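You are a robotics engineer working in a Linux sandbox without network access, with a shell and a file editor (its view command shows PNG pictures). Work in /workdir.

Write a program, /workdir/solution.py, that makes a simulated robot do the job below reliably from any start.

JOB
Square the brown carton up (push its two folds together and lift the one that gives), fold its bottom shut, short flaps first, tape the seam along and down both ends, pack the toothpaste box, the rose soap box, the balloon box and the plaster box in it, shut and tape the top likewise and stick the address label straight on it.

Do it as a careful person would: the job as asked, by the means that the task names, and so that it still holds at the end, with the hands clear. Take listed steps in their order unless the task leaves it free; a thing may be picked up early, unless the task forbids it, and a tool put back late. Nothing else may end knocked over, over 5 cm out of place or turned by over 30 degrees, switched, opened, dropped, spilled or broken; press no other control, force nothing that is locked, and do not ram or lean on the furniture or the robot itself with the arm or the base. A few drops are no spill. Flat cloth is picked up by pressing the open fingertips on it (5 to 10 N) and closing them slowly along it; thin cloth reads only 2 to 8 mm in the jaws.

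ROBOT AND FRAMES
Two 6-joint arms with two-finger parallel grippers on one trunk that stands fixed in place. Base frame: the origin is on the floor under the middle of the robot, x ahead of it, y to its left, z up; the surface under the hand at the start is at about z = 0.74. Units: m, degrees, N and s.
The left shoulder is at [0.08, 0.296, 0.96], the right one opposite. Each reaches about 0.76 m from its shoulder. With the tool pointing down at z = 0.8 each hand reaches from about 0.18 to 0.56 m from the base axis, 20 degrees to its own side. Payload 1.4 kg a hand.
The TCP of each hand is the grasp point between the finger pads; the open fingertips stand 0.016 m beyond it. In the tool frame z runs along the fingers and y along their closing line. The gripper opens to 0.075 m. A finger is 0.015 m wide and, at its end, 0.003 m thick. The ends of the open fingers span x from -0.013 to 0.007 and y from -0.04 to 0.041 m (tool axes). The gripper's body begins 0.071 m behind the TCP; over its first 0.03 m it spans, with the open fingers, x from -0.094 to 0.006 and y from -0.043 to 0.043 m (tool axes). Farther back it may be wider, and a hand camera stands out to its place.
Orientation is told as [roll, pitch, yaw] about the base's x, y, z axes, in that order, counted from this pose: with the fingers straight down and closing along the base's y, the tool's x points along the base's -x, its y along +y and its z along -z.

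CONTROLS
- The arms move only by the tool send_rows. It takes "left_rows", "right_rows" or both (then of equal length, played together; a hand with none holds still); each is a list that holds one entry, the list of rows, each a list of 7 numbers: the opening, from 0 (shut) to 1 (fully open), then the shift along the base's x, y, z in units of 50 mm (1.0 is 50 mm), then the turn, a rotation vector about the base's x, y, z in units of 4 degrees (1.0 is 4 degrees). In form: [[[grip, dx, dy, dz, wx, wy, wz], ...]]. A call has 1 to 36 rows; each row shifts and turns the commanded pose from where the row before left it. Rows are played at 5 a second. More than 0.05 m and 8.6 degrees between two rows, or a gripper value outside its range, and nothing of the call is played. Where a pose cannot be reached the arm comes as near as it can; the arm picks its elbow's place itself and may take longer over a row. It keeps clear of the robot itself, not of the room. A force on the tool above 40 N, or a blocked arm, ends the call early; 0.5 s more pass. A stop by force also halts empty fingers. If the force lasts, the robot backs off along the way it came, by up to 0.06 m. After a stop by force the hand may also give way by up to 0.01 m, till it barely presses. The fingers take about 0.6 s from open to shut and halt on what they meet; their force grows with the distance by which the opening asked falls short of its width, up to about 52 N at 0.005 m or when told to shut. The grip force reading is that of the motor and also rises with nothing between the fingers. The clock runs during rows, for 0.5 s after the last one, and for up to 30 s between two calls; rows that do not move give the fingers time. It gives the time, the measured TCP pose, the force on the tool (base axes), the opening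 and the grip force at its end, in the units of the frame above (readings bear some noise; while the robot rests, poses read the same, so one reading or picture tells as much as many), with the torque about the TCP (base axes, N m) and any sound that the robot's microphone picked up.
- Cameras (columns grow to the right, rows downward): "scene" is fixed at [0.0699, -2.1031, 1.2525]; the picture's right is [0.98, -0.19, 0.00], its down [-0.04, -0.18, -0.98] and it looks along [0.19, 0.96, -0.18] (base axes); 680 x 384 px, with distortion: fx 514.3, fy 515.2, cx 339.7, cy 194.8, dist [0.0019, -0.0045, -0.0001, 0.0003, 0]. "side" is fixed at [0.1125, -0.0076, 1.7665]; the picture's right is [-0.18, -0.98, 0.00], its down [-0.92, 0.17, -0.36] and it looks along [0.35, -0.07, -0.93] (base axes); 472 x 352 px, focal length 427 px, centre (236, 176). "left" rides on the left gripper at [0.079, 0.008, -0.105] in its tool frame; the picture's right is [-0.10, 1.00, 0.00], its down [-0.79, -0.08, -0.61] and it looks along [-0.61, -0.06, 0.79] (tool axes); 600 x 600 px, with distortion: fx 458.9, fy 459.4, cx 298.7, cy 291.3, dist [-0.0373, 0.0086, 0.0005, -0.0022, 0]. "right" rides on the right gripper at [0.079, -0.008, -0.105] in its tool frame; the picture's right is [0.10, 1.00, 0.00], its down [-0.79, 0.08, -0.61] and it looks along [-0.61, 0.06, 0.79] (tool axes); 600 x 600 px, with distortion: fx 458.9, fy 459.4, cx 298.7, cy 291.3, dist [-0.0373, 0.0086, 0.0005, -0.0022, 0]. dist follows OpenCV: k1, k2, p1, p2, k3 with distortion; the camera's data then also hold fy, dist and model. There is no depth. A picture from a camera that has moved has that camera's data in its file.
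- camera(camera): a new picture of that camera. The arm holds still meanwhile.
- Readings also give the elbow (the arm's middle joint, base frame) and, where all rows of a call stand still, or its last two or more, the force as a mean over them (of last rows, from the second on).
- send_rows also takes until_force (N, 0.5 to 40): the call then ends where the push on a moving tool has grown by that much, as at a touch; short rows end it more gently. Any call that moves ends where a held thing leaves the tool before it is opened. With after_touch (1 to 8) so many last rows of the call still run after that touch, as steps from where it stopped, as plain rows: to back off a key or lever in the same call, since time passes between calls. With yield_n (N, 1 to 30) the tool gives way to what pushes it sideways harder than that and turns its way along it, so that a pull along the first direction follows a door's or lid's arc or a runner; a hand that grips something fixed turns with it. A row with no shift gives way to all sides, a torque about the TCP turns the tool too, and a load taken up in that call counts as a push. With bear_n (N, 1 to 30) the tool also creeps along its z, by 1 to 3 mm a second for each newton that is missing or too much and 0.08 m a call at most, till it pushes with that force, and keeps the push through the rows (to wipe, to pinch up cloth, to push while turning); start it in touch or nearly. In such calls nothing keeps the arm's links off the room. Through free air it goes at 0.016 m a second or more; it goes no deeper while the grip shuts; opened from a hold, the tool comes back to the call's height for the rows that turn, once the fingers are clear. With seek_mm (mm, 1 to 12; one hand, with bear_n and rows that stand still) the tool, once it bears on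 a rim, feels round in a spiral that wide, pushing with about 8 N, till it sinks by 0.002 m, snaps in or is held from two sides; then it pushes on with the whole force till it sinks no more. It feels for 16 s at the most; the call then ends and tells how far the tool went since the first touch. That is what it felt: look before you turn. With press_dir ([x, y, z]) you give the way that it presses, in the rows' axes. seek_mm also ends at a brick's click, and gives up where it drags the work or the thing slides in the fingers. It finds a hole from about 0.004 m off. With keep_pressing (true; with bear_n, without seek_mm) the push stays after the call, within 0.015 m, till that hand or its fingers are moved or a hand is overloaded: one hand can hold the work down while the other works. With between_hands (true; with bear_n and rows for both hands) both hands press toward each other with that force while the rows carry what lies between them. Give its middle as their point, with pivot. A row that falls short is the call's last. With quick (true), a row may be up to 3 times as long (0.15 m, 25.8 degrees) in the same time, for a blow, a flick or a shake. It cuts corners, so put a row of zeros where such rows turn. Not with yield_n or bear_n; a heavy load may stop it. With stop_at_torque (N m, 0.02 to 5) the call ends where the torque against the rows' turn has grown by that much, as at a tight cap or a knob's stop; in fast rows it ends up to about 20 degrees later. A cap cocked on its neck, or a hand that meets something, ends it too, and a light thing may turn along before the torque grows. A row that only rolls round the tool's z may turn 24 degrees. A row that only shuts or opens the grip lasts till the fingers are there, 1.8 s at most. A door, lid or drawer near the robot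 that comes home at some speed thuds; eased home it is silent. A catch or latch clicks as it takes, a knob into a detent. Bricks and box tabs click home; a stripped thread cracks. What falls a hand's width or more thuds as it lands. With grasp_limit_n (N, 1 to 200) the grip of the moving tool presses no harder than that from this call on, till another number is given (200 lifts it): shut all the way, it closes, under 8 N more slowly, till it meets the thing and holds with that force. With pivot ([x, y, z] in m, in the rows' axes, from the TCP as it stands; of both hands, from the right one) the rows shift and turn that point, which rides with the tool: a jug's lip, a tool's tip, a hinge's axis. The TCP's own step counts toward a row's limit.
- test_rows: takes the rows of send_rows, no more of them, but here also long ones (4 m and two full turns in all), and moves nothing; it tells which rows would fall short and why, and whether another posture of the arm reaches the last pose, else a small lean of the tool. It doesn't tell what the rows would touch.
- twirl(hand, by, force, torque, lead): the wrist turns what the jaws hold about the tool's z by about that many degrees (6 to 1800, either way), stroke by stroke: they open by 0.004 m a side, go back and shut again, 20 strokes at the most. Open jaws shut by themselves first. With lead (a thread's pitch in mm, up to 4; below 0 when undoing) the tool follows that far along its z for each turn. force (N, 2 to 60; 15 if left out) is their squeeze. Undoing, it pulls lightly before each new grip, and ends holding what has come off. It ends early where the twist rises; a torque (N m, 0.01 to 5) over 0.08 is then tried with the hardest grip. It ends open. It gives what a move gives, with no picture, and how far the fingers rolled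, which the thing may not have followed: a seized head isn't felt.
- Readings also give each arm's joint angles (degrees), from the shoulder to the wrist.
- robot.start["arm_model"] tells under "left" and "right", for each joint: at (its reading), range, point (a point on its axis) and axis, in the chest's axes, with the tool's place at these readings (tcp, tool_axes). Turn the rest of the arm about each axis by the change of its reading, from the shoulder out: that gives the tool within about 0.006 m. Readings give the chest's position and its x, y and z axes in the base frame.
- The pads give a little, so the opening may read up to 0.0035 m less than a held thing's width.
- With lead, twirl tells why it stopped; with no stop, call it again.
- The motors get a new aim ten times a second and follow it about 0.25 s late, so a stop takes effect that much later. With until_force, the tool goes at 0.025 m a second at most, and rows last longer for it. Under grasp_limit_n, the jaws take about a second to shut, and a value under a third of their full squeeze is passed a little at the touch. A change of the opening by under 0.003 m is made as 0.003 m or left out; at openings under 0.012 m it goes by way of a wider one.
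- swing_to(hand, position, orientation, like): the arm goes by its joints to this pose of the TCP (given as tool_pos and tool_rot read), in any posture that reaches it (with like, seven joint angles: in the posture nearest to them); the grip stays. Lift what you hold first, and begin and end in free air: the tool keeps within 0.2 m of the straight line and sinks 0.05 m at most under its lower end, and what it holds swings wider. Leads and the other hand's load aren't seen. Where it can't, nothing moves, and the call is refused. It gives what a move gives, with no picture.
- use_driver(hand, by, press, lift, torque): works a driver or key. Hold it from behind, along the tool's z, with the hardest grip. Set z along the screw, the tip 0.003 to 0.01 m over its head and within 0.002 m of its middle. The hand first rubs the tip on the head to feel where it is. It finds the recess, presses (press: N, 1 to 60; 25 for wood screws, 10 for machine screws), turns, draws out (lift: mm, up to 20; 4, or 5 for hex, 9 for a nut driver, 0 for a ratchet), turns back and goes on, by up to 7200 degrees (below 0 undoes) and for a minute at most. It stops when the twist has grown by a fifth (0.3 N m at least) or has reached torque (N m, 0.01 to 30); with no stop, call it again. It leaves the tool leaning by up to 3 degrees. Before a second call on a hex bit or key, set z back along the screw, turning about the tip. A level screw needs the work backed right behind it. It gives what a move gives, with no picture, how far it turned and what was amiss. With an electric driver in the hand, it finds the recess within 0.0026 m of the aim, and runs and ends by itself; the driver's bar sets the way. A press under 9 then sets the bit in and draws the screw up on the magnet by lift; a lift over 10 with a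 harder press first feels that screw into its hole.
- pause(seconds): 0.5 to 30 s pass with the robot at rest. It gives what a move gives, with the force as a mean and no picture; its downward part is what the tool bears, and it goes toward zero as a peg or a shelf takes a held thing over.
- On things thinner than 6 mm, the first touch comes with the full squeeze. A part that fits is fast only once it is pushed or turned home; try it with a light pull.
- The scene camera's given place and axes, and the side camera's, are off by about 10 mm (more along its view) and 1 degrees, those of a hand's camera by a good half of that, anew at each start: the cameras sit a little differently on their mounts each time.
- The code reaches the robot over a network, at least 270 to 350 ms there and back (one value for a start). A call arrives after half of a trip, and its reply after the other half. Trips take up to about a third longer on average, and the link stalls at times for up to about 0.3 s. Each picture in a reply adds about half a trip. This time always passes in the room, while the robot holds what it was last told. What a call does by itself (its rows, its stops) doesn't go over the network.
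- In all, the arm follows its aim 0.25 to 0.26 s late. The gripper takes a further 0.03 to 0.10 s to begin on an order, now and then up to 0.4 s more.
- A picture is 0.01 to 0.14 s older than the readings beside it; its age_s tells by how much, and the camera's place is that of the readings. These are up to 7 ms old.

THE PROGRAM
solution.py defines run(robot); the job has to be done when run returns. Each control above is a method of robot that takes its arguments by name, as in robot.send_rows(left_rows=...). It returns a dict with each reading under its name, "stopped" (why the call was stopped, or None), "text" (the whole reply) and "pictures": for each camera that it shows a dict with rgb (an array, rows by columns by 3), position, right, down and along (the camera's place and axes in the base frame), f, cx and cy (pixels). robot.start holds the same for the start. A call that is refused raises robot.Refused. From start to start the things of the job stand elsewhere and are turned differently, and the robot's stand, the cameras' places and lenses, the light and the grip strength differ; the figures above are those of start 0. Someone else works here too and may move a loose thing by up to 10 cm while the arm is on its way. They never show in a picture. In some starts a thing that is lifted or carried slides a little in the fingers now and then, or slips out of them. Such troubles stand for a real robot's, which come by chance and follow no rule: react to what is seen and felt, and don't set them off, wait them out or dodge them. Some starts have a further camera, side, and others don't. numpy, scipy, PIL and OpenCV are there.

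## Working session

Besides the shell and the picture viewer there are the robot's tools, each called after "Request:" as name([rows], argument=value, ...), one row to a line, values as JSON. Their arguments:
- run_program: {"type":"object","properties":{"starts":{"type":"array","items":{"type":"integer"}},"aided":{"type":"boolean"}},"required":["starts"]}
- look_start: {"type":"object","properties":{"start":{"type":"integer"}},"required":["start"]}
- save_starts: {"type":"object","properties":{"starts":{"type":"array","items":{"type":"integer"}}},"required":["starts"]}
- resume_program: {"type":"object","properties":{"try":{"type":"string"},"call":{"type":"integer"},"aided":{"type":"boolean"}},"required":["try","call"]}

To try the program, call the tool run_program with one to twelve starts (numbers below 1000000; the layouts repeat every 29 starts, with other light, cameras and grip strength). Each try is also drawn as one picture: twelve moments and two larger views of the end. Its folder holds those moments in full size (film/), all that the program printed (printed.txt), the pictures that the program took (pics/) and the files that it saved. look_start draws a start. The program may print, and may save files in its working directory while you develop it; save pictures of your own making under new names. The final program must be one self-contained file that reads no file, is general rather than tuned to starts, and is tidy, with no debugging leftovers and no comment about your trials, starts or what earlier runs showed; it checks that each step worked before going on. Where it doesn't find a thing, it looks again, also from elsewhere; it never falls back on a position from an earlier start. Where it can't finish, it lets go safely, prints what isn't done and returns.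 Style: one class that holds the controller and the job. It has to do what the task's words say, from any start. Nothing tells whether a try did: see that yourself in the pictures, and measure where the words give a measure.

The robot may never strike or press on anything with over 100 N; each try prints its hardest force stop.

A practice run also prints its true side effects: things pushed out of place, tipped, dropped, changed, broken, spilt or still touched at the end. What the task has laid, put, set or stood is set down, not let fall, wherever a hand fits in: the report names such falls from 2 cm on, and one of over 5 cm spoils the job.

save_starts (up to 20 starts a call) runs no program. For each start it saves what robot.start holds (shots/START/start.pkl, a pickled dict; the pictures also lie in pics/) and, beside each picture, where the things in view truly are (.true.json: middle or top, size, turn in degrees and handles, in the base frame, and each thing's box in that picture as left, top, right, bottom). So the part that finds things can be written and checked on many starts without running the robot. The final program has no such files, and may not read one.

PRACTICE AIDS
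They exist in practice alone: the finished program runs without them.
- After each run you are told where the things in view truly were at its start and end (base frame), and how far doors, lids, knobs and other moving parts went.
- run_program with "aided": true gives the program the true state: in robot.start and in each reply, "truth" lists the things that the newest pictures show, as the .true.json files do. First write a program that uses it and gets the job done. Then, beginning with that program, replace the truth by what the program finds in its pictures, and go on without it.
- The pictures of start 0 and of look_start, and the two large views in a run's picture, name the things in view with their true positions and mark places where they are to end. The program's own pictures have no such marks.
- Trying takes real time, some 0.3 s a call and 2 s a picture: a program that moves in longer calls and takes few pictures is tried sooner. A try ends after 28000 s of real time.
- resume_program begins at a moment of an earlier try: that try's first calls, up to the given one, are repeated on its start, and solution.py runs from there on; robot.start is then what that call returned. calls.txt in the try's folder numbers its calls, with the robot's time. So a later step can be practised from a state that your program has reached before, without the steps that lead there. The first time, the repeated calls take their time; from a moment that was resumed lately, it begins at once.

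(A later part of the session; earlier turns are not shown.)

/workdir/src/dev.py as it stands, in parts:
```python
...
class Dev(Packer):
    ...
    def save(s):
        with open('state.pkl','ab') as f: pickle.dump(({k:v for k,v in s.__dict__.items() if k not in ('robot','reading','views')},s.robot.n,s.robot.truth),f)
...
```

View /workdir/runs/101_start1022/film.png

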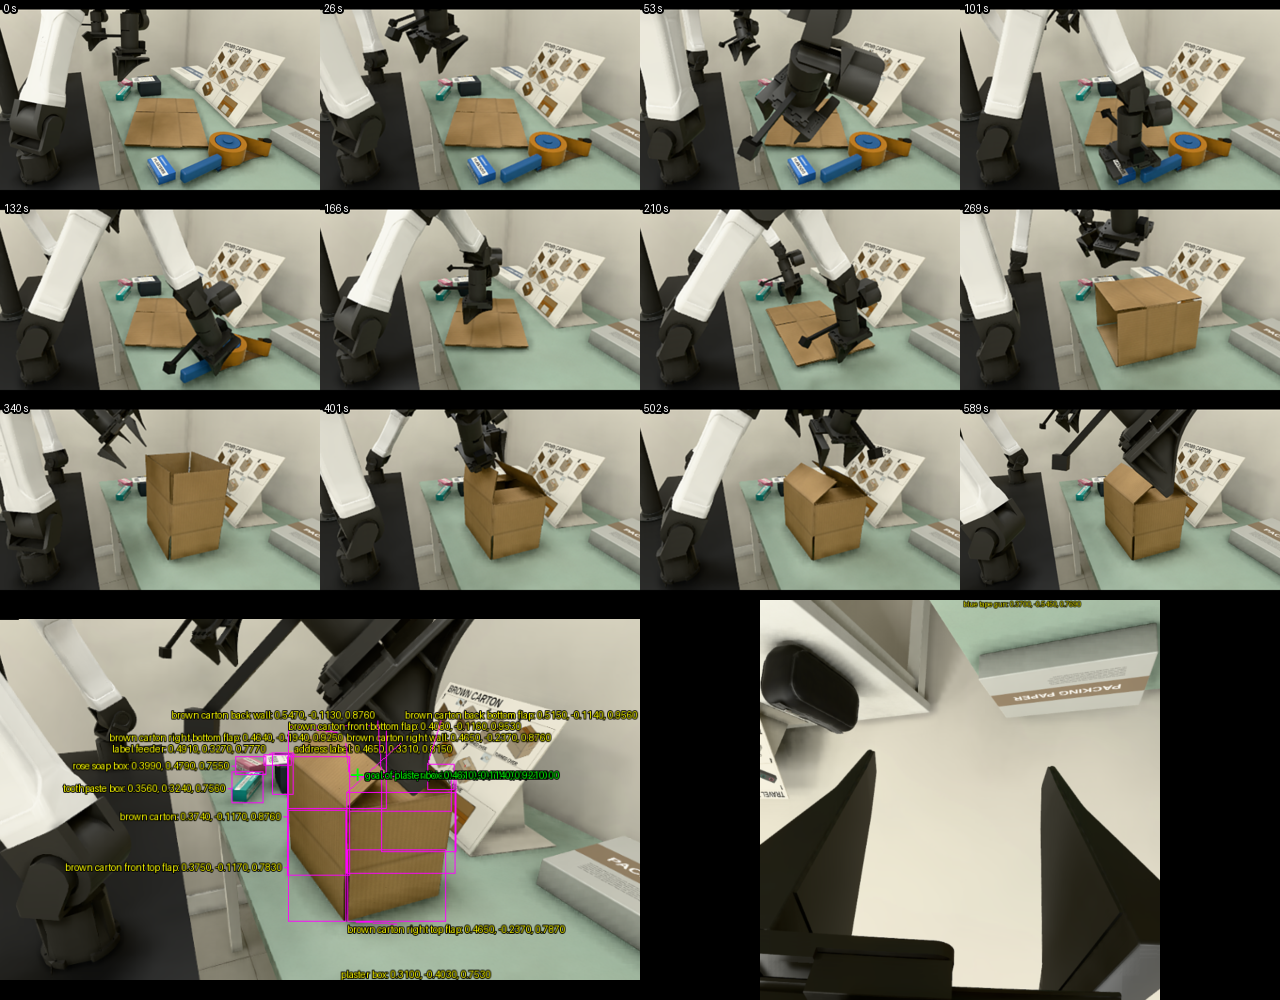

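```bash
cd /workdir && grep -n "has been moved\|not to be seen at\|cannot get there" src/*.py; cat src/p6*.py
```

```text
src/p2.py:175:                raise RuntimeError(stopped or 'an arm cannot get there')
src/p3.py:228:            raise RuntimeError(f'the {name} has been moved')
src/p6.py:148:        raise RuntimeError('the carton is not to be seen at the tape gun')

    # ---------------------------------------------------------------- shutting and taping

    def spread_flaps(self):
        """Bends the long flaps outward; one that leans in by a few degrees catches the short ones."""
        def inside(h, angle, push=0, lift=0.0):
            tip, _, normal = self.flap(1 + HANDS[h], angle, 0.06, -0.005)
            T = tip_at(tip + (0, 0.008 * HANDS[h], lift), 0.1 * X - HANDS[h] * sin(45) * Y - cos(45) * Z, x=HANDS[h] * Y)
            return self.pushing(h, self.carton_frame(), T, push * normal)
        begin = 15 + self.carton.upper[::2].max()
        self.bring(**{h: (inside(h, begin, lift=0.08), 0) for h in HANDS})
        self.confirm('carton', *HANDS)
        self.move(**{h: [inside(h, begin), inside(h, 0, 1), inside(h, -22, 3)] for h in HANDS}, speed=0.01)
        self.note('at', 'spread', 'flap')
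        self.move(**{h: [inside(h, 10), inside(h, 10, lift=0.08)] for h in HANDS}, speed=0.015)
        self.carton.upper[::2] = -3

    def fold_flaps(self):
        """Folds the upper flaps in. The right hand bridges both short ones till the far flap leans over them."""
        self.see_carton()
        if self.carton.upper[2] < 30:
            self.shift(self.bench, seen=True)
            if self.flap_caught or self.carton.upper[::2].max() > 3.5 and self.carton.upper[1::2].min() < 20:
                self.spread_flaps()
                self.shift(self.bench)
        K, leaning = self.carton_frame(), self.carton.upper[0]

        def short(h, angle, push=4, lean=None, lift=0.0):
            tip, _, normal = self.flap(2 - HANDS[h], angle, np.interp(angle, (-25, 0, 90), (0.065, 0.06, 0.052)), 0.005)
            out, lean = HANDS[h] * Y, lean or np.interp(angle, (0, 60, 90, 135), (45, 42, 36, 28))
            T = tip_at(tip + (0.03, 0, lift), 0.3 * X - sin(lean) * out - cos(lean) * Z, x=out)
            return self.pushing(h, K, T, -normal * np.interp(angle, (-5, 10), (0, push)))

        def bridge(y, z):
            return K @ pose((-0.008, y, 0.049 + z)) @ turn(Y, -10) @ tip_at((0, 0, 0), sin(37) * Y - cos(37) * Z, x=Y)

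        def pinch(angle, push=0, back=0.0):
            tip, along, _ = self.flap(0, angle, 0.055)
            T = tip_at(tip + 0.086 * Y, -cos(62) * along - sin(62) * Y, x=Y) @ pose(-back * Z)
            return self.pushing('left', K, T, -push * (Z + 0.3 * X))

        def near(angle, push=None, y=0.04, lift=0.0):
            radius = np.interp(angle, (50, 90), (0.07, 0.055))
            tip, _, normal = self.flap(2, angle, radius, 0.004)
            push = np.interp(angle, (-5, 10, 90), (0, 0.3, 0.42)) / radius if push is None else push
            return self.pushing('right', K, tip_at(tip + (0, y, lift), 0.3 * X + sin(33) * Y - cos(33) * Z, x=Y), -push * normal)

        def far(angle, roll, width, push=7.5, back=0, radius=0.06, y=0.086):
            (tip, _, normal), (_, up, side) = self.flap(0, angle, radius, 0.003), self.flap(0, roll, 0)
            T = tip_at(tip + y * Y - width / 2 * side, -cos(58) * up - sin(58) * Y, x=Y)
            return self.pushing('left', K, T, -push * normal - back * X), width / JAW

        def fold_three():
            self.bring(**{h: (short(h, -25, lift=0.06), 0) for h in HANDS})
            self.confirm('carton', *HANDS)
            self.move(**{h: [short(h, a) for a in (-20, 0, 20, 36)] for h in HANDS}, speed=0.012, spin=5)
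            lags = [HANDS[h] * (self.fingertip(h) - apply(short(h, 36, 0), TIP * Z)) @ K[:3, 1] for h in HANDS]
            self.note('drag', dict(enumerate([lags])))
            self.flap_caught = sum(lags) > 0.02
            if self.flap_caught:
                self.move(**{h: [short(h, a) for a in (20, 0, -20)] for h in HANDS}, speed=0.012, spin=5)
                raise RuntimeError('a short flap is caught on a long one')
            self.move(**{h: [short(h, a) for a in (60, 80, 92)] for h in HANDS}, speed=0.012, spin=5)
            for h in ('right', 'left'):
                self.go(h, [short(h, a) for a in (105, 118, 130)], speed=0.005, until_force=12)
            self.wait(5)
            self.note('at', 'shorts', 'flap')
            self.move([short('left', 108, 2), short('left', 102, 2, 50)],
                      [short('right', *at) for at in ((102, 2), (95, 1), (75, 0), (45, 0))]
                      + [pose(K[:3, :3] @ (0, -0.03, 0.07)) @ short('right', 45, 0)], speed=0.012)
            self.carton.upper[1::2] = 102, 78
            self.travel('right', bridge(-0.04, 0.13))
            self.move(right=[bridge(0.03, 0.09), bridge(0.046, 0.06)])
            self.move(right=[bridge(0.046, 0.03), bridge(0.052, -0.012)], speed=0.01)
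            self.note('at', 'bridge', 'flap')
            self.move([pose(K[:3, :3] @ (0, y, z)) @ short('left', 95, 0, 50) for y, z in ((0, 0.004), (0.025, 0.02), (0.08, 0.065))]
                      + [(pinch(leaning, back=0.07), 0.65), pinch(leaning)], speed=0.02)
            if not self.grip('left', 0.0035, 20):
                raise RuntimeError('the far flap was missed')
            self.move([pinch(max(a, leaning), push) for a, push in ((0, 6), (15, 8), (32, 7), (47, 7))], speed=0.008, spin=4)
            self.note('at', 'lean', 'flap')
            self.move(right=[bridge(0.035, 0.02), bridge(-0.03, 0.115), near(-22, y=0, lift=0.05), near(-22), near(-3)], speed=0.02)
            self.move([far(49, 42, 0.012), far(53, 20, 0.025), far(58, 5, 0.032)], near(5), speed=0.008, spin=4)
            self.move(3 * [far(58, 5, 0.032, back=1)] + [far(58, 5, 0.032)], [near(a) for a in (20, 35, 50, 65, 78)] + [near(90, 10)],
                      speed=0.008)

        if self.carton.upper[2] < 30:
            fold_three()
            self.move(right=near(90, 24), speed=0.008)
        else:
            behind = lambda angle, push=0, y=0.06: far(angle, 0, 0, push, radius=0.07, y=y)
            self.bring(left=behind(leaning - 25, y=0.16), right=(near(30, y=0, lift=0.05), 0))
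            self.confirm('carton', *HANDS)
            self.move(right=[near(35), near(55), near(78), near(90, 24)], speed=0.01)
            self.move([behind(leaning - 25), *(behind(a, 6) for a in np.linspace(leaning, 62, 4))], speed=0.01)
            self.move(far(62, 0, 0.03))
        self.note('at', 'near', 'flap')
        back = 0
        for angle, radius, width, push in ((64, 0.066, 0.04, 7.5), (72, 0.068, 0.048, 8), (81, 0.066, 0.056, 9), (90, 0.06, 0.056, 16)):
            self.move([far(angle, 0, width, push, back, radius)], speed=0.008, spin=4)
            lag = (self.tool('left') - far(angle, 0, width, 0, 0, radius)[0])[:3, 3] @ K[:3, 0]
            back = np.clip(back + 150 * (lag - 0.008), 0, 3)
            self.note('drag', dict(enumerate([(lag, back / 1000)])))
        self.note('at', 'far', 'flap')
        tips = [self.over_top(self.fingertip(h)) for h in HANDS]
        shut = tips[0][0] < 0.016 and max(tip[2] for tip in tips) < 0.012
        self.move(right=[near(90, 0), near(90, 0, 0.02, 0.02), near(90, 0, -0.08, 0.08)])
        self.move([self.straddle(0.1, 0.02, lean=55), self.straddle(0.1, 0.09, lean=45)], speed=0.015)
        self.carton.upper[:] = 53 if shut else 25, 87, 53, 87
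        self.see_carton()
        if self.carton.upper[::2].min() < 38:
            raise RuntimeError('the flaps do not shut')

    def over_top(self, point):
        """Where a point lies, counted from the middle of the shut carton's top."""
        return apply(inverse(self.carton_frame()), point) - TOP * Z

    @staticmethod
    def astride(y, z, lean, toward):
        """A hand over the seam, in the carton's frame, leaning toward a bearing."""
        back = level(toward)
        return tip_at((0, y, TOP + z), -cos(lean) * Z - sin(lean) * back, x=back)

    def straddle(self, y, z, push=0, lean=40, swing=0, roll=0, width=0.07):
        """The left hand's goal with one open finger on each long flap."""
        T = self.astride(y, z, lean, 90 + swing) @ turn(Z, roll)
        return self.pushing('left', self.carton_frame(), T, -push * Z), width / JAW

    def gun_hand(self, y, z, pitch, push=0 * Z, trim=0 * Z):
        """The right hand's aim for the gun's roller to be over or beside the seam, with the gun pitched back from upright."""
        seat = self.held['right'].pose
        gun = aimed(trim + (0, y, TOP + z), -X, x=-sin(pitch) * Y - cos(pitch) * Z) @ pose(-ROLLER)
        return self.pushing('right', self.carton_frame(), gun @ inverse(seat), push, apply(seat, ROLLER))

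    def sight_gun(self, points, again=False, **angles):
        """Finds the carton and the gun in one picture of these points on the carton, so that the errors of the arms cancel."""
        band = block(pose((0.094, -0.045, 0.029)) @ turn(Z, -10), (0.118, 0.02, 0.05))
        (_, roll), handle, _ = self.parts('tape gun', np.eye(4))
        tape, views = [('orange', np.array([band, *roll])), handle], []
        for _ in range(4):
            views.append(self.look('left', apply(self.carton_frame(), points + TOP * Z), views, **angles))
            self.check_hold('right')
            bare = without(views[-1], self.solid('tape gun', self.tool('right') @ self.held['right'].pose))
            agreeing, T, _ = self.refine([bare], 'carton', self.places['carton'], self.carton)
            if agreeing and close_to(T, self.places['carton'], 0.03, 6) and self.gauge('right', views[-1], tape, again):
                self.places['carton'] = T
                return
        raise RuntimeError('the carton is not to be seen at the tape gun')

    def cross_arms(self):
        """Chooses the gun's pitch on the left wall and the left hand's hold on the top that keep the arms apart.

        The right arm must stay well bent, or its elbow would sink onto the plinth.
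        """
        def arm(h, aims, opening, blocks):
            margin = self.margin(h, *aims)
            true = np.vstack([self.bulk(h, self.reachable(h, T), opening)[10:] for T in aims])
            read = np.vstack([self.body(h, self.joints(h, self.bases[h] @ self.command(h, T)), opening) for T in aims])
            return SimpleNamespace(room=min(margin / 600 if h == 'right' else 0.015 + margin / 400, 0.025 + clearance(true, blocks)),
                                   true=true, read=moved(inverse(self.bases[h]), read))

        def room(pair):
            gun, hold = guns[pair[0]], holds[pair[1]]
            return min(gun.room, hold.room, gap(gun.true, hold.true) + 0.005, gap(gun.read, hold.read))
        guns = {pitch: arm('right', [self.gun_hand(0.15, -0.012, pitch), self.gun_hand(WALL, -0.017, pitch, -7 * Y),
                                     self.gun_hand(WALL, -0.06, pitch - 10, -7 * Y)], 0, self.obstacles('carton')[2:])
                for pitch in (70, 74, 78, 82, 86, 91)}
        holds = {(y, *way): arm('left', [self.straddle(y, z, push, *way)[0] for z, push in ((0.04, 0), (0, 25))], 0.5, self.solid('carton'))
                 for y, *way in grid((0, -0.02, 0.025), (33, 40, 48), (30, 45, 60), (0, 15, 30, -20))}
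        best = max(itertools.product(guns, holds), key=room)
        self.note('cross', best, room(best))
        if room(best) < 0.006:
            raise RuntimeError('the arms have no room to cross')
        return best

    def lay_strip(self):
        """Lays tape up the right wall, along the seam and down the left wall."""
        gun, trim, rips = self.held['right'], np.zeros(3), []

        def roll(*legs, push=0 * Z, speed=0.007, bearing_on=None):
            self.move(right=[self.gun_hand(*leg, push * (k or len(legs) == 1), trim) for k, leg in enumerate(legs)], speed=speed, spin=5)
            self.check_hold('right')
            rips.append('heard: rip' in self.reading['text'])
            miss = self.over_top(apply(self.tool('right') @ gun.pose, ROLLER)) - (0, *legs[-1][:2])
            trim[0] -= 0.7 * miss[0]
            if bearing_on:
                trim[bearing_on] = np.clip(miss[bearing_on], -0.025, 0.025)
            self.note('roll', legs[-1], miss)
            if length(miss * (1, 0.6, 1)) > 0.04:
                raise RuntimeError('the roller has left the seam')
            return miss

        self.travel('right', self.gun_hand(-0.19, 0.04, -3))
        self.sight_gun(np.vstack([grid((-0.09, 0, 0.09), (-0.12, -0.06, 0), [0]), grid([0], (-0.28, -0.2), (0.05, 0.12, 0.19))]),
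                       slope=(25, 55), toward=(-115, -65))
        roll((-0.17, 0.02, -3), (-0.16, -0.05, -3), speed=0.02)
        self.travel('left', *self.straddle(-0.03, 0.09))
        self.move([self.straddle(-0.03, 0.05, width=JAW)])
        self.move([self.straddle(-0.03, z, push, width=width) for z, push, width in
                   ((0.035, 6, JAW), (0.028, 8, 0.066), (0.02, 10, 0.06), (0.01, 12, 0.056), (0, 15, 0.055), (0, 22, 0.055), (0, 22, 0.07))], speed=0.008)
        self.note('at', 'astride', 'flap')
        if self.over_top(self.fingertip('left'))[2] > 0.012:
            raise RuntimeError('the flaps do not lie flat')
        self.carton.upper[:] = 90
        pitch, (y, *way) = self.cross_arms()
        trim[2] -= 0.7 * roll(*2 * [(-WALL, -0.05, -3)], push=7 * Y, bearing_on=1)[2]
        roll((-WALL, -0.005, -3), push=7 * Y)
        if not any(rips):
            raise RuntimeError('no tape comes off the gun')
        trim[1] -= min(0, roll((-0.14, -0.004, -3), (-0.13, 0.03, 0), (-0.112, 0.028, 3))[1] - 0.004)
        roll((-0.112, 0.028, 3))
        roll(*2 * [(-0.112, 0.012, 3)], push=-8 * Z, bearing_on=2)
        roll((-0.07, 0.012, 3), push=Y - 9 * Z)
        roll((-0.07, 0.012, 3), push=-15 * Z)
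        self.move([self.straddle(-0.03, 0), self.straddle(0.02, 0.03), self.straddle(0.2, 0.06, lean=50)], speed=0.02)
        self.retire('left')
        for along, back, push in ((-0.035, 20, 14), (0, 40, 10), (0.045, 55, 8), (0.09, 68, 8)):
            roll((along, 0.012, back), push=Y - push * Z, bearing_on=2)
        self.move(right=self.gun_hand(0.145, 0.012, 68, Y - 7 * Z, trim), speed=0.007)
        roll((0.15, -0.012, pitch))
        gun.pose = turn(Y, 2) @ gun.pose
        self.sight_gun(grid((-0.09, 0, 0.09), (0.05, 0.12, 0.28), (0, 0.07)), again=True, slope=(50, 90))
        self.travel('left', *self.straddle(y, 0.04, 0, *way, 0.038))
        self.move([self.straddle(y, z, push, *way, 0.038) for z, push in ((0.02, 0), (0, 5), (0, 25))], speed=0.012)
        trim[1:], depth = 0, 0.017
        # The roller may climb back onto the top. Or no tape rips off, as it runs beside the seam: the gun sits askew in the fingers.
        for swing in (3.5, -7, 3.5):
            for along in (0.148, 0.142):
                trim[1:] -= 0.7 * roll((along, -depth, pitch))[1:]
            if roll(*2 * [(WALL, -depth, pitch)], push=-7 * Y)[2] > 0.012:
                depth += 0.006
            else:
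                trim[2] -= 0.7 * roll((WALL, -0.036, pitch - 4), push=-7 * Y)[2]
                if any(rips[-2:]):
                    break
                gun.pose = turn(Y, swing) @ gun.pose
            roll((0.16, -depth, pitch))
        roll((WALL, -0.06, pitch - 10), push=-7 * Y)
        roll((0.16, -0.05, pitch - 10))
        self.move([self.straddle(y, z, 0, *way, 0.038) for z in (0, 0.04)])
        self.retire('left')
        roll((0.19, 0, 60), (0.19, 0.1, 45), speed=0.03)

    def tape_shows(self, h, depth):
        """Whether a hand sees tape, orange or glaring, on its half of the seam and this far down its end of the carton."""
        K, side = self.carton_frame(), HANDS[h]
        line = [(0, side * y, TOP) for y in np.arange(0.01, 0.12, 0.02)] + [(0, side * 0.1235, TOP - z) for z in (0.016, 0.034, depth)]
        points = apply(K, np.array(line)[:, None] + np.outer((-0.012, -0.008, 0.008, 0.012, -0.05, -0.042, 0.042, 0.05), X))
        taped, views = False, []
        for _ in range(2):
            views.append(view := self.look(h, points[:, 4:].reshape(-1, 3), views, (35, 55), bearing(-side * K[:, 1]) + np.array([-40, 40])))
            colours = np.log(sample(view.rgb, project(view, apply(inverse(view.camera), points))) + 4)
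            contrast = np.median(colours[:, :4] - colours[:, 4:], 1)
            taped |= np.maximum(contrast @ (2, 0, -1), length(contrast)) > 0.25
            self.note('tape', h, np.maximum(contrast @ (2, 0, -1), length(contrast)))
            if taped.all():
                return True
        return False

    def tape_seam(self):
        for strips in range(3):
            self.carry_gun(self.parking)
            self.see_carton()
            if self.carton.upper.min() > 80 and all(self.tape_shows(h, 0.054 if strips == 1 else 0.034) for h in HANDS):
                return
            if strips < 2:
                if self.carton.upper[::2].min() < 38:
                    self.fold_flaps()
                self.shift(self.taping, angle=4.5, seen=True)
                self.take('tape gun', lambda: self.grips('tape gun', ['right'])[1])
                self.lay_strip()
                self.put('right', self.parking)
        raise RuntimeError('the tape does not take')
```

```bash
cd /workdir && sed -n 150,240p runs/101_start1022/calls.txt | tr '\n' ';' | cut -c1-3000; ls runs/101_start1022/pics | tail -50 | tr '\n' ' '
```

```text
150 370.8 s send_rows;151 376.7 s send_rows;152 378.6 s send_rows;153 381.0 s send_rows;154 385.1 s send_rows;155 389.0 s send_rows;156 393.1 s send_rows;157 397.9 s send_rows;158 401.5 s send_rows;159 406.1 s send_rows;160 408.2 s send_rows;161 409.4 s send_rows;162 410.9 s send_rows;163 412.2 s send_rows;164 413.9 s send_rows;165 416.5 s send_rows;166 419.1 s send_rows;167 421.7 s send_rows;168 422.0 s camera;169 425.8 s send_rows;170 426.1 s camera;171 431.0 s send_rows;172 431.3 s camera;173 435.0 s send_rows;174 435.3 s camera;175 437.9 s send_rows;176 438.3 s camera;177 442.8 s send_rows;178 451.0 s send_rows;179 451.4 s camera;180 452.0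 s camera;181 454.4 s pause;182 455.7 s send_rows;183 457.9 s send_rows;184 459.4 s send_rows;185 461.5 s send_rows;186 465.4 s send_rows;187 469.6 s send_rows;188 471.8 s send_rows;189 472.1 s camera;190 476.9 s send_rows;191 477.3 s camera;192 481.6 s send_rows;193 482.0 s camera;194 491.0 s send_rows;195 493.9 s send_rows;196 494.3 s camera;197 494.9 s camera;198 497.3 s pause;199 498.6 s send_rows;200 500.8 s send_rows;201 502.3 s send_rows;202 504.4 s send_rows;203 508.4 s send_rows;204 512.5 s send_rows;205 515.5 s send_rows;206 515.8 s camera;207 520.1 s send_rows;208 520.5 s camera;209 525.3 s send_rows;210 525.6 s camera;211 529.9 s send_rows;212 532.7 s send_rows;213 533.1 s camera;214 533.7 s camera;215 536.1 s pause;216 537.3 s send_rows;217 539.5 s send_rows;218 541.0 s send_rows;219 543.2 s send_rows;220 547.2 s send_rows;221 551.3 s send_rows;222 554.0 s send_rows;223 554.3 s camera;224 557.5 s send_rows;225 557.9 s camera;226 562.7 s send_rows;227 563.0 s camera;228 567.3 s send_rows;229 570.8 s send_rows;230 571.2 s camera;231 572.0 s camera;232 574.4 s pause;233 575.8 s send_rows;234 577.9 s send_rows;235 579.1 s send_rows;236 581.2 s send_rows;237 585.2 s send_rows;238 589.2 s send_rows;
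171_left.json 171_left.png 174_left.json 174_left.png 175_right.json 175_right.png 202_right.json 202_right.png 205_left.json 205_left.png 207_right.json 207_right.png 209_right.json 209_right.png 211_left.json 211_left.png 215_left.json 215_left.png 216_right.json 216_right.png 225_right.json 225_right.png 228_right.json 228_right.png 230_left.json 230_left.png 233_left.json 233_left.png 234_right.json 234_right.png 244_right.json 244_right.png 246_right.json 246_right.png 248_left.json 248_left.png 252_left.json 252_left.png 253_right.json 253_right.png 262_right.json 262_right.png 264_right.json 264_right.png 267_left.json 267_left.png 270_left.json 270_left.png 271_right.json 271_right.png 
```

```bash
cd /workdir && cat src/p3.py; cat src/p5.py | sed -n '/def shift/,$p'
```

```text
    # ---------------------------------------------------------------- the things

    @property
    def carton(self):
        return self.forms['carton']

    def carton_frame(self, T=None, form=None):
        """The frame in the middle of the carton's walls."""
        T, form = self.places['carton'] if T is None else T, form or self.carton
        if form.lying:
            return T @ pose((0.0035 + 0.085 * cos(form.shear)) * Z) @ turn(Y, -90)
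        return T @ pose((0.0525 if form.lower.any() else 0.136) * Z)

    def parts(self, name, T=None, form=None, whole=False):
        """The (colour, blocks) of a thing that stands on the table at T; parts of no useful colour only for the whole."""
        T, form = self.places[name] if T is None else T, self.forms[name] if form is None else form
        if name == 'carton':
            parts = [('brown', carton_blocks(self.carton_frame(T, form), form.shear, form.upper, form.lower))]
        elif name == 'label':
            parts = [('white', [block(T, LABEL, FEEDER_TOP * Z)]), ('black', [block(T, (0.118, 0.12, 0.074), (0.0265, 0, 0.037))])]
        elif name == 'tape gun':
            pitch, height = GUN_RESTS[form]
            T = T @ pose(height * Z) @ turn(Y, -pitch) @ turn(X, form) @ pose(-0.029 * Z)
            parts = [('orange', disc(T, 0.0533, 0.051, ROLL)), ('blue', [block(T, (0.128, 0.019, 0.03), HANDLE)]),
                     (None if form else 'blue', disc(T, 0.0367, 0.002, ROLL + 0.0245 * Z)),
                     (None, [block(T @ pose((0.112, -0.024, 0.029)) @ turn(Z, -38), (0.1, 0.036, 0.056))])]
        else:
            parts = [(BOXES[name][0], [block(T, form, form[2] / 2 * Z)])]
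        return [(colour, np.array(blocks)) for colour, blocks in parts if colour or whole]

    def solid(self, name, T=None, form=None):
        return np.concatenate([blocks for _, blocks in self.parts(name, T, form, True)])

    def obstacles(self, *skipped):
        return np.concatenate([self.furniture] + [self.solid(name) for name in self.places if name not in skipped])

    # ---------------------------------------------------------------- seeing

    def snap(self, h):
        """A new picture from a hand's camera."""
        view = develop(self.robot.camera(camera=h)['pictures'][h], self.casts[h])
        read = pose(self.reading[h + '_tool_pos'],
                    Rotation.from_euler('xyz', self.reading[h + '_tool_rot'], degrees=True).as_matrix() * (-1, 1, -1))
        if h not in self.lens:
            self.lens[h] = SimpleNamespace(mount=inverse(read) @ view.camera, f=view.f, centre=view.centre, dist=view.dist)
        view.hand, view.tool = h, self.tool(h)
        view.angles = self.joints(h, view.tool) - self.offsets[h]
        view.camera = view.tool @ self.lens[h].mount @ self.mounts[h]
        balls = np.vstack([self.body(k, self.joints(k, self.tool(k)))[:-5 if k == h else None] for k in HANDS])
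        arms = covered(view, np.array([block(pose(ball[:3], view.tool[:3, :3]), 3 * [2 * ball[3] + 0.008]) for ball in balls]))
        view.masks.update(robot=view.masks['dark'] & arms, black=view.masks['dark'] & ~arms)
        return view

    def search(self, views, name, form, places):
        """That of the places (x, y, yaw) at which the views show a thing best."""
        x, y, c, s, scores = places[:, :1], places[:, 1:2], cos(places[:, 2:]), sin(places[:, 2:]), []
        for colour, blocks in self.parts(name, pose(TABLE * Z), form):
            a, b, z = self.random.permutation(spots(blocks, 0.04, 0.8))[:60 if name == 'carton' else 24].T
            chunks = np.array_split(np.stack([x + c * a - s * b, y + s * a + c * b, z + 0 * x], -1), len(places) // 9000 + 1)
            scores.append(sum(np.concatenate([evidence(view, colour, chunk).mean(1) for chunk in chunks]) for view in views))
        return places[np.argmax(np.min(scores, 0) + 0.3 * np.sum(scores, 0))]

    def guess(self, views, name, near=None, form=None):
        """The rough place of a thing: anywhere on the table, or near a place."""
        if near is None:
            table, yaws = self.table, {'carton': range(-60, 61, 15), 'label': range(-45, 46, 15), 'tape gun': range(0, 360, 20)}
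            places = grid(np.arange(table.near, table.far, 0.02), np.arange(table.right, table.left, 0.02),
                          yaws.get(name, range(-90, 90, 30)))
        else:
            shifts = np.arange(-0.12, 0.121, 0.015)
            places = (*near[:2, 3], bearing(near[:, 0])) + grid(shifts, shifts, range(-30, 31, 10))
        shifts = np.arange(-0.016, 0.017, 0.004)
        places = self.search(views, name, form, places) + grid(shifts, shifts, range(-18, 19, 3))
        return on_table(*self.search(views, name, form, places))

    def calibrate(self, views, names, radii):
        """Fits the offsets of the joints, the mounts of arms and cameras and the places of things to the views."""
        def unpack(x):
            arms, things = list(zip(HANDS, x[:34].reshape(2, 17))), zip(names, x[34:].reshape(-1, 3))
            return ({h: a[:6] for h, a in arms}, {h: pose(a[6:9], spun(a[9:12])) for h, a in arms},
                    {h: pose(a[12:15]) @ turn(X, a[15], SHOULDERS[h]) @ turn(Y, a[16], SHOULDERS[h]) for h, a in arms},
                    {name: self.places[name] @ pose((*t[:2], 0)) @ turn(Z, t[2]) for name, t in things})

        def model(x):
            offsets, mounts, bases, places = unpack(x)
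            return ([bases[v.hand] @ self.nominal(v.hand, v.angles + offsets[v.hand])[0] @ self.lens[v.hand].mount @ mounts[v.hand]
                     for v in views], [(colour, places[name] @ blocks) for name in names for colour, blocks in shapes[name]])
        shapes = {name: self.parts(name, np.eye(4)) for name in names}
        x, doubt, agreeing = fit(views, model, 2 * ARM_ERRORS + len(names) * [0.05, 0.05, 15], radii, self.errors)
        for view, camera in zip(views, model(x)[0]):
            view.camera = camera
        self.errors, (self.offsets, self.mounts, self.bases, places) = x[:34], unpack(x)
        self.places.update(places)
        return doubt, agreeing

    def likeness(self, views, name, T=None, form=None):
        """How well a thing explains the views: the share of the spots in and around its outline that are as they should be."""
        shape, colours = self.solid(name, T, form), [colour for colour, _ in self.parts(name, T, form)]
        others, right, wrong = swollen(self.obstacles(name)[2:], 0.01), 0, 0
        table = self.table
        top = np.array([block(on_table(table.near + 0.35, (table.left + table.right) / 2, 0), (0.7, table.left - table.right, 0.001))])
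        for view in views:
            meets = lambda blocks, rays=RAYS: hidden(rays, inverse(view.camera) @ blocks)
            rays = RAYS[meets(swollen(shape, 0.04))]
            if len(rays):
                shows = lambda colour: sample(view.masks[colour], project(view, rays)[None])[0] > 0.5
                own, inside = np.any([shows(colour) for colour in colours], 0), meets(shape, rays)
                outside = meets(top, rays) & ~meets(np.concatenate([swollen(shape, 0.002), others]), rays)
                right += (own & inside).sum()
                wrong += (shows('green') & inside).sum() + (own & ~shows('white') & outside).sum()
        return (right + 3) / (right + wrong + 3)

    def refine(self, views, name, T, form):
        """Fits a thing near T to the views. Returns the worth of the fit (zero unless it is sure), its place and its form."""
        def unpack(x):
            shaped = changed(form, shear=form.shear + x[3], upper=form.upper + x[4:]) if len(x) > 3 else form
            return T @ pose((*x[:2], 0)) @ turn(Z, x[2]), shaped
        cameras, spread = np.array([view.camera for view in views]), [0.02, 0.02, 10]
        if name == 'carton' and form.shear < 80:
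            spread += [8] + 4 * [0.1 if form.upper.min() > 80 else 8]
        x, doubt, agreeing = fit(views, lambda x: (cameras, self.parts(name, *unpack(x))), spread, (24, 16, 10, 6, 4, 3))
        share = self.likeness(views, name, *unpack(x))
        self.note(name, unpack(x)[0], doubt, agreeing, share)
        sure = agreeing >= 15 and doubt[:2].max() < 0.002 and doubt[2] < 2.5 and share > (0.94 if name == 'carton' else 0.7)
        return agreeing * share ** 2 * sure, *unpack(x)

    def note(self, *a):
        pass

    def in_sight(self, h, q, points, others):
        """The share of the points that a hand's camera shows at joint angles q, past the balls of the arms."""
        lens = self.lens[h]
        camera = self.chain(h, q)[0] @ lens.mount
        balls = moved(inverse(camera), np.vstack([self.bulk(h, q, 1 if not self.held[h] else None), others]))
        balls = balls[balls[:, 2] > 0.03]
        rays = apply(inverse(camera), points)
        along = np.clip(rays @ balls[:, :3].T / length(rays)[:, None] ** 2, 0, 1)
        free = (length(along[..., None] * rays[:, None] - balls[:, :3]) > 1.1 * balls[:, 3]).all(1)
        return (free & (np.abs(project(lens, rays) - lens.centre) < 0.95 * lens.centre).all(1)).mean()

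    def look(self, h, points, earlier=(), slope=(35, 85), toward=(0, 360)):
        """Takes a hand to where it sees the points, from another side than the earlier views, and takes a picture."""
        middle, size = points.mean(0), length(points - points.mean(0)).max()
        points, now, others = self.random.permutation(points)[:40], self.joints(h, self.aim[h]), self.bulk(self.other(h))
        room, ranked = self.roominess(h, self.obstacles(), 1), []
        for _ in range(4000):
            around, down, roll, nod, far = self.random.uniform(*zip(toward, slope, (0, 360), (0, 22), (0.17 + size, 0.3 + 1.4 * size)))
            sight = cos(down) * level(around) - sin(down) * Z
            T = aimed(middle - far * sight, sight, x=level(roll)) @ turn(X, -nod) @ inverse(self.lens[h].mount)
            if self.margin(h, T) > 6 and room(q := self.joints(h, T)).min() > 0.03:
                alike = max([0] + [sight @ unit(middle - view.camera[:3, 3]) - 0.6 for view in earlier])
                ranked.append((self.in_sight(h, q, points, others) - alike - 0.5 * far - 0.001 * length(q - now), T))
                if len(ranked) == 60:
                    break
        if ranked:
            self.travel(h, max(ranked, key=lambda entry: entry[0])[1], None if self.held[h] else 1)
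        return self.snap(h)

    def find(self, name, *hands, least=1):
        """Looks for a thing, first where it was, then from other sides and all over the table."""
        views, last, lost = [], self.places.get(name), name in self.fallen
        least = max(least, 2 * lost)
        for attempt in range(8):
            h, unsure = hands[attempt % len(hands)], lost or attempt >= least
            if last is not None and attempt < least + 2:
                points = spots(swollen(self.solid(name), 0.07 * lost), 0.04, 1 + 0.5 * (attempt >= least))
                h = max(hands, key=lambda k: HANDS[k] * last[1, 3]) if abs(last[1, 3]) > 0.25 else h
            else:
                x, y = self.random.uniform((0.35, 0.1), (0.55, 0.45)) * (1, HANDS[h])
                points = spots([block(on_table(x, y, 0), (0.3, 0.3, 0.01))], 0.06)
            views.append(self.look(h, points, views))
            anywhere = lost or last is None or attempt >= least + 2
            if len(views) >= least and self.spot(views[-3:], name, anywhere, self.other_forms(name) * unsure):
                self.fallen.discard(name)
                return self.places[name]
        raise RuntimeError(f'the {name} is not to be seen')

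    def spot(self, views, name, anywhere=False, other_forms=()):
        """Whether the views show a thing surely, near its last place or anywhere; notes where and in what form."""
        if name in BOXES and 'tape gun' in self.places:
            views = [without(view, self.solid('tape gun')) for view in views]
            for masks in (view.masks for view in views if self.carton.shear > 80):
                masks['green'] |= masks['brown'] & ~masks['yellow'] & ~masks['dark']
        if name == 'tape gun' and name in self.fallen:
            views = [without(view, swollen(self.solid('carton'), 0.012)) for view in views]
        found = []
        for form in (self.forms[name], *other_forms):
            found.append((0,) if anywhere else self.refine(views, name, self.places[name], form))
            if not found[-1][0] or name in BOXES:
                T = self.guess(views, name, None if anywhere else self.places[name], form)
                turns = (0, 45, 90, 135) if name in BOXES else (0, 12, -12) if name == 'label' else (0,)
                found += [self.refine(views, name, T @ turn(Z, a), form) for a in turns]
            if name == 'carton' and found[-1][0]:
                break
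        worth, *best = max(found, key=lambda entry: entry[0])
        if not worth:
            return False
        if name == 'carton' and best[1].upper.max() > 25:
            rivals = [self.refine(views, name, best[0], changed(best[1], upper=np.array(upper, float))) for upper in FOLDS]
            _, *best = max([(1.12 * worth, *best), *rivals], key=lambda entry: entry[0])
        T, self.forms[name] = best
        self.places[name] = T @ turn(Z, 180 * (name in BOXES and T[:, 0] @ self.places.get(name, T)[:, 0] < 0))
        return True

    def other_forms(self, name):
        """What else may have become of a thing."""
        form = self.forms[name]
        if name == 'carton' and not form.lower.any() and form.upper.max() < 25:
            return [changed(form, lying=lying, shear=shear, upper=np.zeros(4))
                    for lying, shear in ((True, 0), (False, 0), (True, 87.7), (True, 25), (True, 45), (True, 65))]
        if name == 'carton':
            return [changed(form, upper=np.array(upper, float)) for upper in FOLDS]
        if name not in self.fallen:
            return []
        forms = [size for size in itertools.permutations(form) if size[0] > size[1]] if name in BOXES else GUN_RESTS
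        return [other for other in forms if other != form]

    def still_there(self, views, name, distance=0.012):
        """Whether the views agree with the place where a thing was last found."""
        share, expected, form = self.likeness(views, name), self.places[name], self.forms[name]
        agreeing, T, _ = self.refine(views, name, expected, form)
        self.note('confirm', name, share, agreeing, step(expected, T))
        return close_to(expected, T, distance, 6) if agreeing else share > (0.9 if name == 'carton' else 0.7)

    def confirm(self, name, *hands):
        """Makes sure, from where the hands stand, that a thing has not been moved since it was found."""
        if not self.still_there([self.snap(h) for h in hands], name):
            raise RuntimeError(f'the {name} has been moved')

    def gauge(self, h, view, shape, again=False):
        """Finds how a thing with these (colour, blocks) sits in a hand. Returns whether the view shows that.

        It is first sought where it is expected, the more narrowly if it was gauged before, and then swung in the fingers.
        """
        held, tool = self.held[h], self.tool(h)
        seated = lambda x: pose(x[:3], spun(x[3:])) @ held.pose
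        model = lambda x: (view.camera[None], [(colour, tool @ seated(x) @ blocks) for colour, blocks in shape])
        narrow, wide = (0.008, 0.002, 0.002, 0.7, 0.3, 1.5), (0.008, 0.003, 0.006, 1.5, 5, 1.5)
        for spread, swings in [(narrow, [0])] * again + [(wide, (0, -5, 5)), (wide, (-12, 12, -20, 20))]:
            fits = [fit([view], model, spread, (*first, 20, 10, 5, 3), (0, 0, 0, 0, swing)) for swing in swings for first in ((), [40])]
            x, doubt, agreeing = max(fits, key=lambda result: result[2] - abs(result[0][4]))
            colour, blocks = model(x)[1][0]
            share = evidence(view, colour, spots(blocks, 0.02, 0.8)[None]).mean()
            self.note('gauge', x, doubt, agreeing, share)
            if agreeing >= 15 and share > 0.25:
                held.pose = seated(x)
                return True
        return False

    def chart(self, views):
        """Finds the table's edges and what stands along its back."""
        xs, ys = np.arange(0.12, 1.0, 0.01), np.arange(-0.9, 0.9, 0.01)
        grid = np.stack(np.broadcast_arrays(xs[:, None], ys, TABLE), -1)
        seen = lambda colour: sum(sample(v.masks[colour], project(v, apply(inverse(v.camera), grid))) for v in views)
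        green, white = seen('green'), seen('white')
        top = cv2.morphologyEx(np.uint8((green > 0.9) & (green > 0.5 * white)), cv2.MORPH_OPEN, np.ones((5, 5)))
        rows, columns = np.nonzero(top.sum(1) > 15)[0], np.nonzero(top.sum(0) > 12)[0]
        if not len(rows) or not len(columns):
            raise RuntimeError('the table is not to be seen')
        standing = cv2.morphologyEx(np.uint8((white > 0.9) & (green < 0.5)), cv2.MORPH_OPEN, np.ones((3, 3)))
        feet = []
        for band in np.array_split(np.arange(columns[0], columns[-1]), 13):
            behind = [x for x, row in zip(xs, standing[:, band]) if row.any() and x > xs[rows[0]] + 0.3]
            if 'label' in self.places and np.abs(ys[band] - self.places['label'][1, 3]).min() < 0.1:
                behind = [x for x in behind if x > self.places['label'][0, 3] + 0.1]
            feet.append((min(behind + [0.95]), ys[band].mean(), 0.01 * len(band) + 0.01))
        self.table = SimpleNamespace(near=xs[rows[0]], far=min(0.8, max(x for x, _, _ in feet)), right=ys[columns[0]], left=ys[columns[-1]])
        return [block(pose((x, y, TABLE)) @ turn(Y, 15), (0.2, width, 0.29), (0.1, 0, 0.145)) for x, y, width in feet]

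    def survey(self):
        """Overlooks the table, learns the errors of arms and cameras from that, and finds all things."""
        unknown = np.array(self.furniture + [block(on_table(0.5, 0, 0), (0.8, 1.8, 0.1), 0.05 * Z),
                                             block(on_table(0.6, 0, 0) @ turn(Y, 20), (0.3, 1.0, 0.3), (0.15, 0, 0.15))])
        views, hands = [], sorted(HANDS, key=lambda h: HANDS[h] * self.aim[h][1, 3])
        for q, h in itertools.product(SURVEY, hands):
            self.travel(h, self.chain(h, np.array(q, float))[0], 1, unknown)
            views.append(self.snap(h))
        self.places['carton'] = self.guess(views, 'carton')
        self.calibrate(views, ['carton'], (60, 40, 25, 15, 8))
        self.chart(views)
        self.places.update({name: self.guess(views, name) for name in ('tape gun', 'label')})
        self.calibrate(views, list(self.places), (20, 12, 8))
        names = ['tape gun', 'label', *BOXES]
        for name in names:
            if not self.spot(views, name, anywhere=True):
                self.places.pop(name, None)
        doubt, agreeing = self.calibrate(views, list(self.places), (6, 4, 3))
        self.note('calibration', doubt, agreeing)
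        if agreeing < 300:
            raise RuntimeError('the flat carton is not to be seen')
        self.furniture += self.chart(views)
        for h in HANDS:
            self.rebase(h)
        for name in names:
            if name not in self.places:
                self.find(name, *sorted(HANDS, reverse=name in ('tape gun', 'plaster box')), least=2)
        self.views = views

    def shift(self, goal, distance=0.012, angle=3, seen=False):
        """Draws the standing carton to a place, unless it stands there."""
        def on_top(h):
            return [self.carton_frame(np.eye(4)) @ self.astride(HANDS[h] * y, 0, lean, HANDS[h] * (90 + swing))
                    for y, lean, swing in grid((0.07, 0.09), (35, 42, 28), (0, 15, 30))]
        for tries in range(4):
            start = self.see_carton() if tries or not seen else self.places['carton']
            if close_to(start, goal, distance * (1 + tries / 4), angle * (1 + tries / 4)):
                return
            if self.carton.upper[2] > 30:
                self.drag(goal, on_top, 9, 0.93)
            else:
                self.draw_by_flap(goal)
        raise RuntimeError('the carton cannot be put in its place')

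    def draw_by_flap(self, goal):
        way = [self.carton_frame(blend(self.places['carton'], goal, k)) for k in (0, 0.33, 0.67, 1)]
        (tip, along, _), blocks = self.flap(2, self.carton.upper[2], 0.05), self.obstacles('carton')
        options = [(h, tip_at(tip + (0.085 * sin(self.carton.shear) + 0.02 * HANDS[h]) * Y,
                              -cos(lean) * along - HANDS[h] * sin(lean) * Y, x=HANDS[h] * Y))
                   for h in ('right', 'left') for lean in (30, 40, 20, 50)]
        h, H = max(options, key=lambda option: min(0.008, self.ease(option[0], [K @ option[1] for K in way], blocks, 0.7)))
        self.bring(**{h: (way[0] @ H @ pose(-0.06 * Z), 0.7)})
        self.confirm('carton', h)
        self.go(h, way[0] @ H, speed=0.015)
        if self.grip(h, 0.0035, 15):
            self.go(h, [K @ H for K in way[1:]], speed=0.012, spin=3)
            self.places['carton'] = goal
        self.set_jaws(h, 0.6)
        self.go(h, self.aim[h] @ pose(-0.06 * Z))
```

```bash
cd /workdir && cat mk.sh; cat dev/f1.py; ls dev; python3 - <<'E'
from PIL import Image
ims=[Image.open(f'runs/101_start1022/pics/{n}.png').convert('RGB') for n in ('207_right','209_right','211_left','215_left','216_right','233_left')]
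W=Image.new('RGB',(1350,900))
for i,m in enumerate(ims): W.paste(m.resize((450,450)),((i%3)*450,(i//3)*450))
W.save('tmp/m.png')
E
```

```text
#!/bin/bash
# ./mk.sh dev/eN.py ... : program parts + dev layer + experiment;  ./mk.sh final : the finished program
cd /workdir
if [ "$1" = final ]; then ./final.py; else cat src/p[0-9]*.py src/dev.py "$@" > solution.py; fi
python3 -m py_compile solution.py
def run(robot): Dev(robot).drive()
cam.py
e1.py
e10.py
e11.py
e12.py
e13.py
e14.py
e15.py
e16.py
e17.py
e18.py
e19.py
e2.py
e20.py
e21.py
e22.py
e23.py
e24.py
e25.py
e26.py
e27.py
e28.py
e29.py
e3.py
e30.py
e31.py
e32.py
e33.py
e34.py
e35.py
e36.py
e4.py
e5.py
e6.py
e7.py
e8.py
e9.py
f1.py
f10.py
f2.py
f3.py
f4.py
f5.py
f6.py
f7.py
f8.py
f9.py
flip.py
g.py
g1.py
g2.py
kin.py
lab.py
lib.py
off.py
pack.py
q2.py
st.py
st2.py
st3.py
st4.py
t.py
tape.py
```

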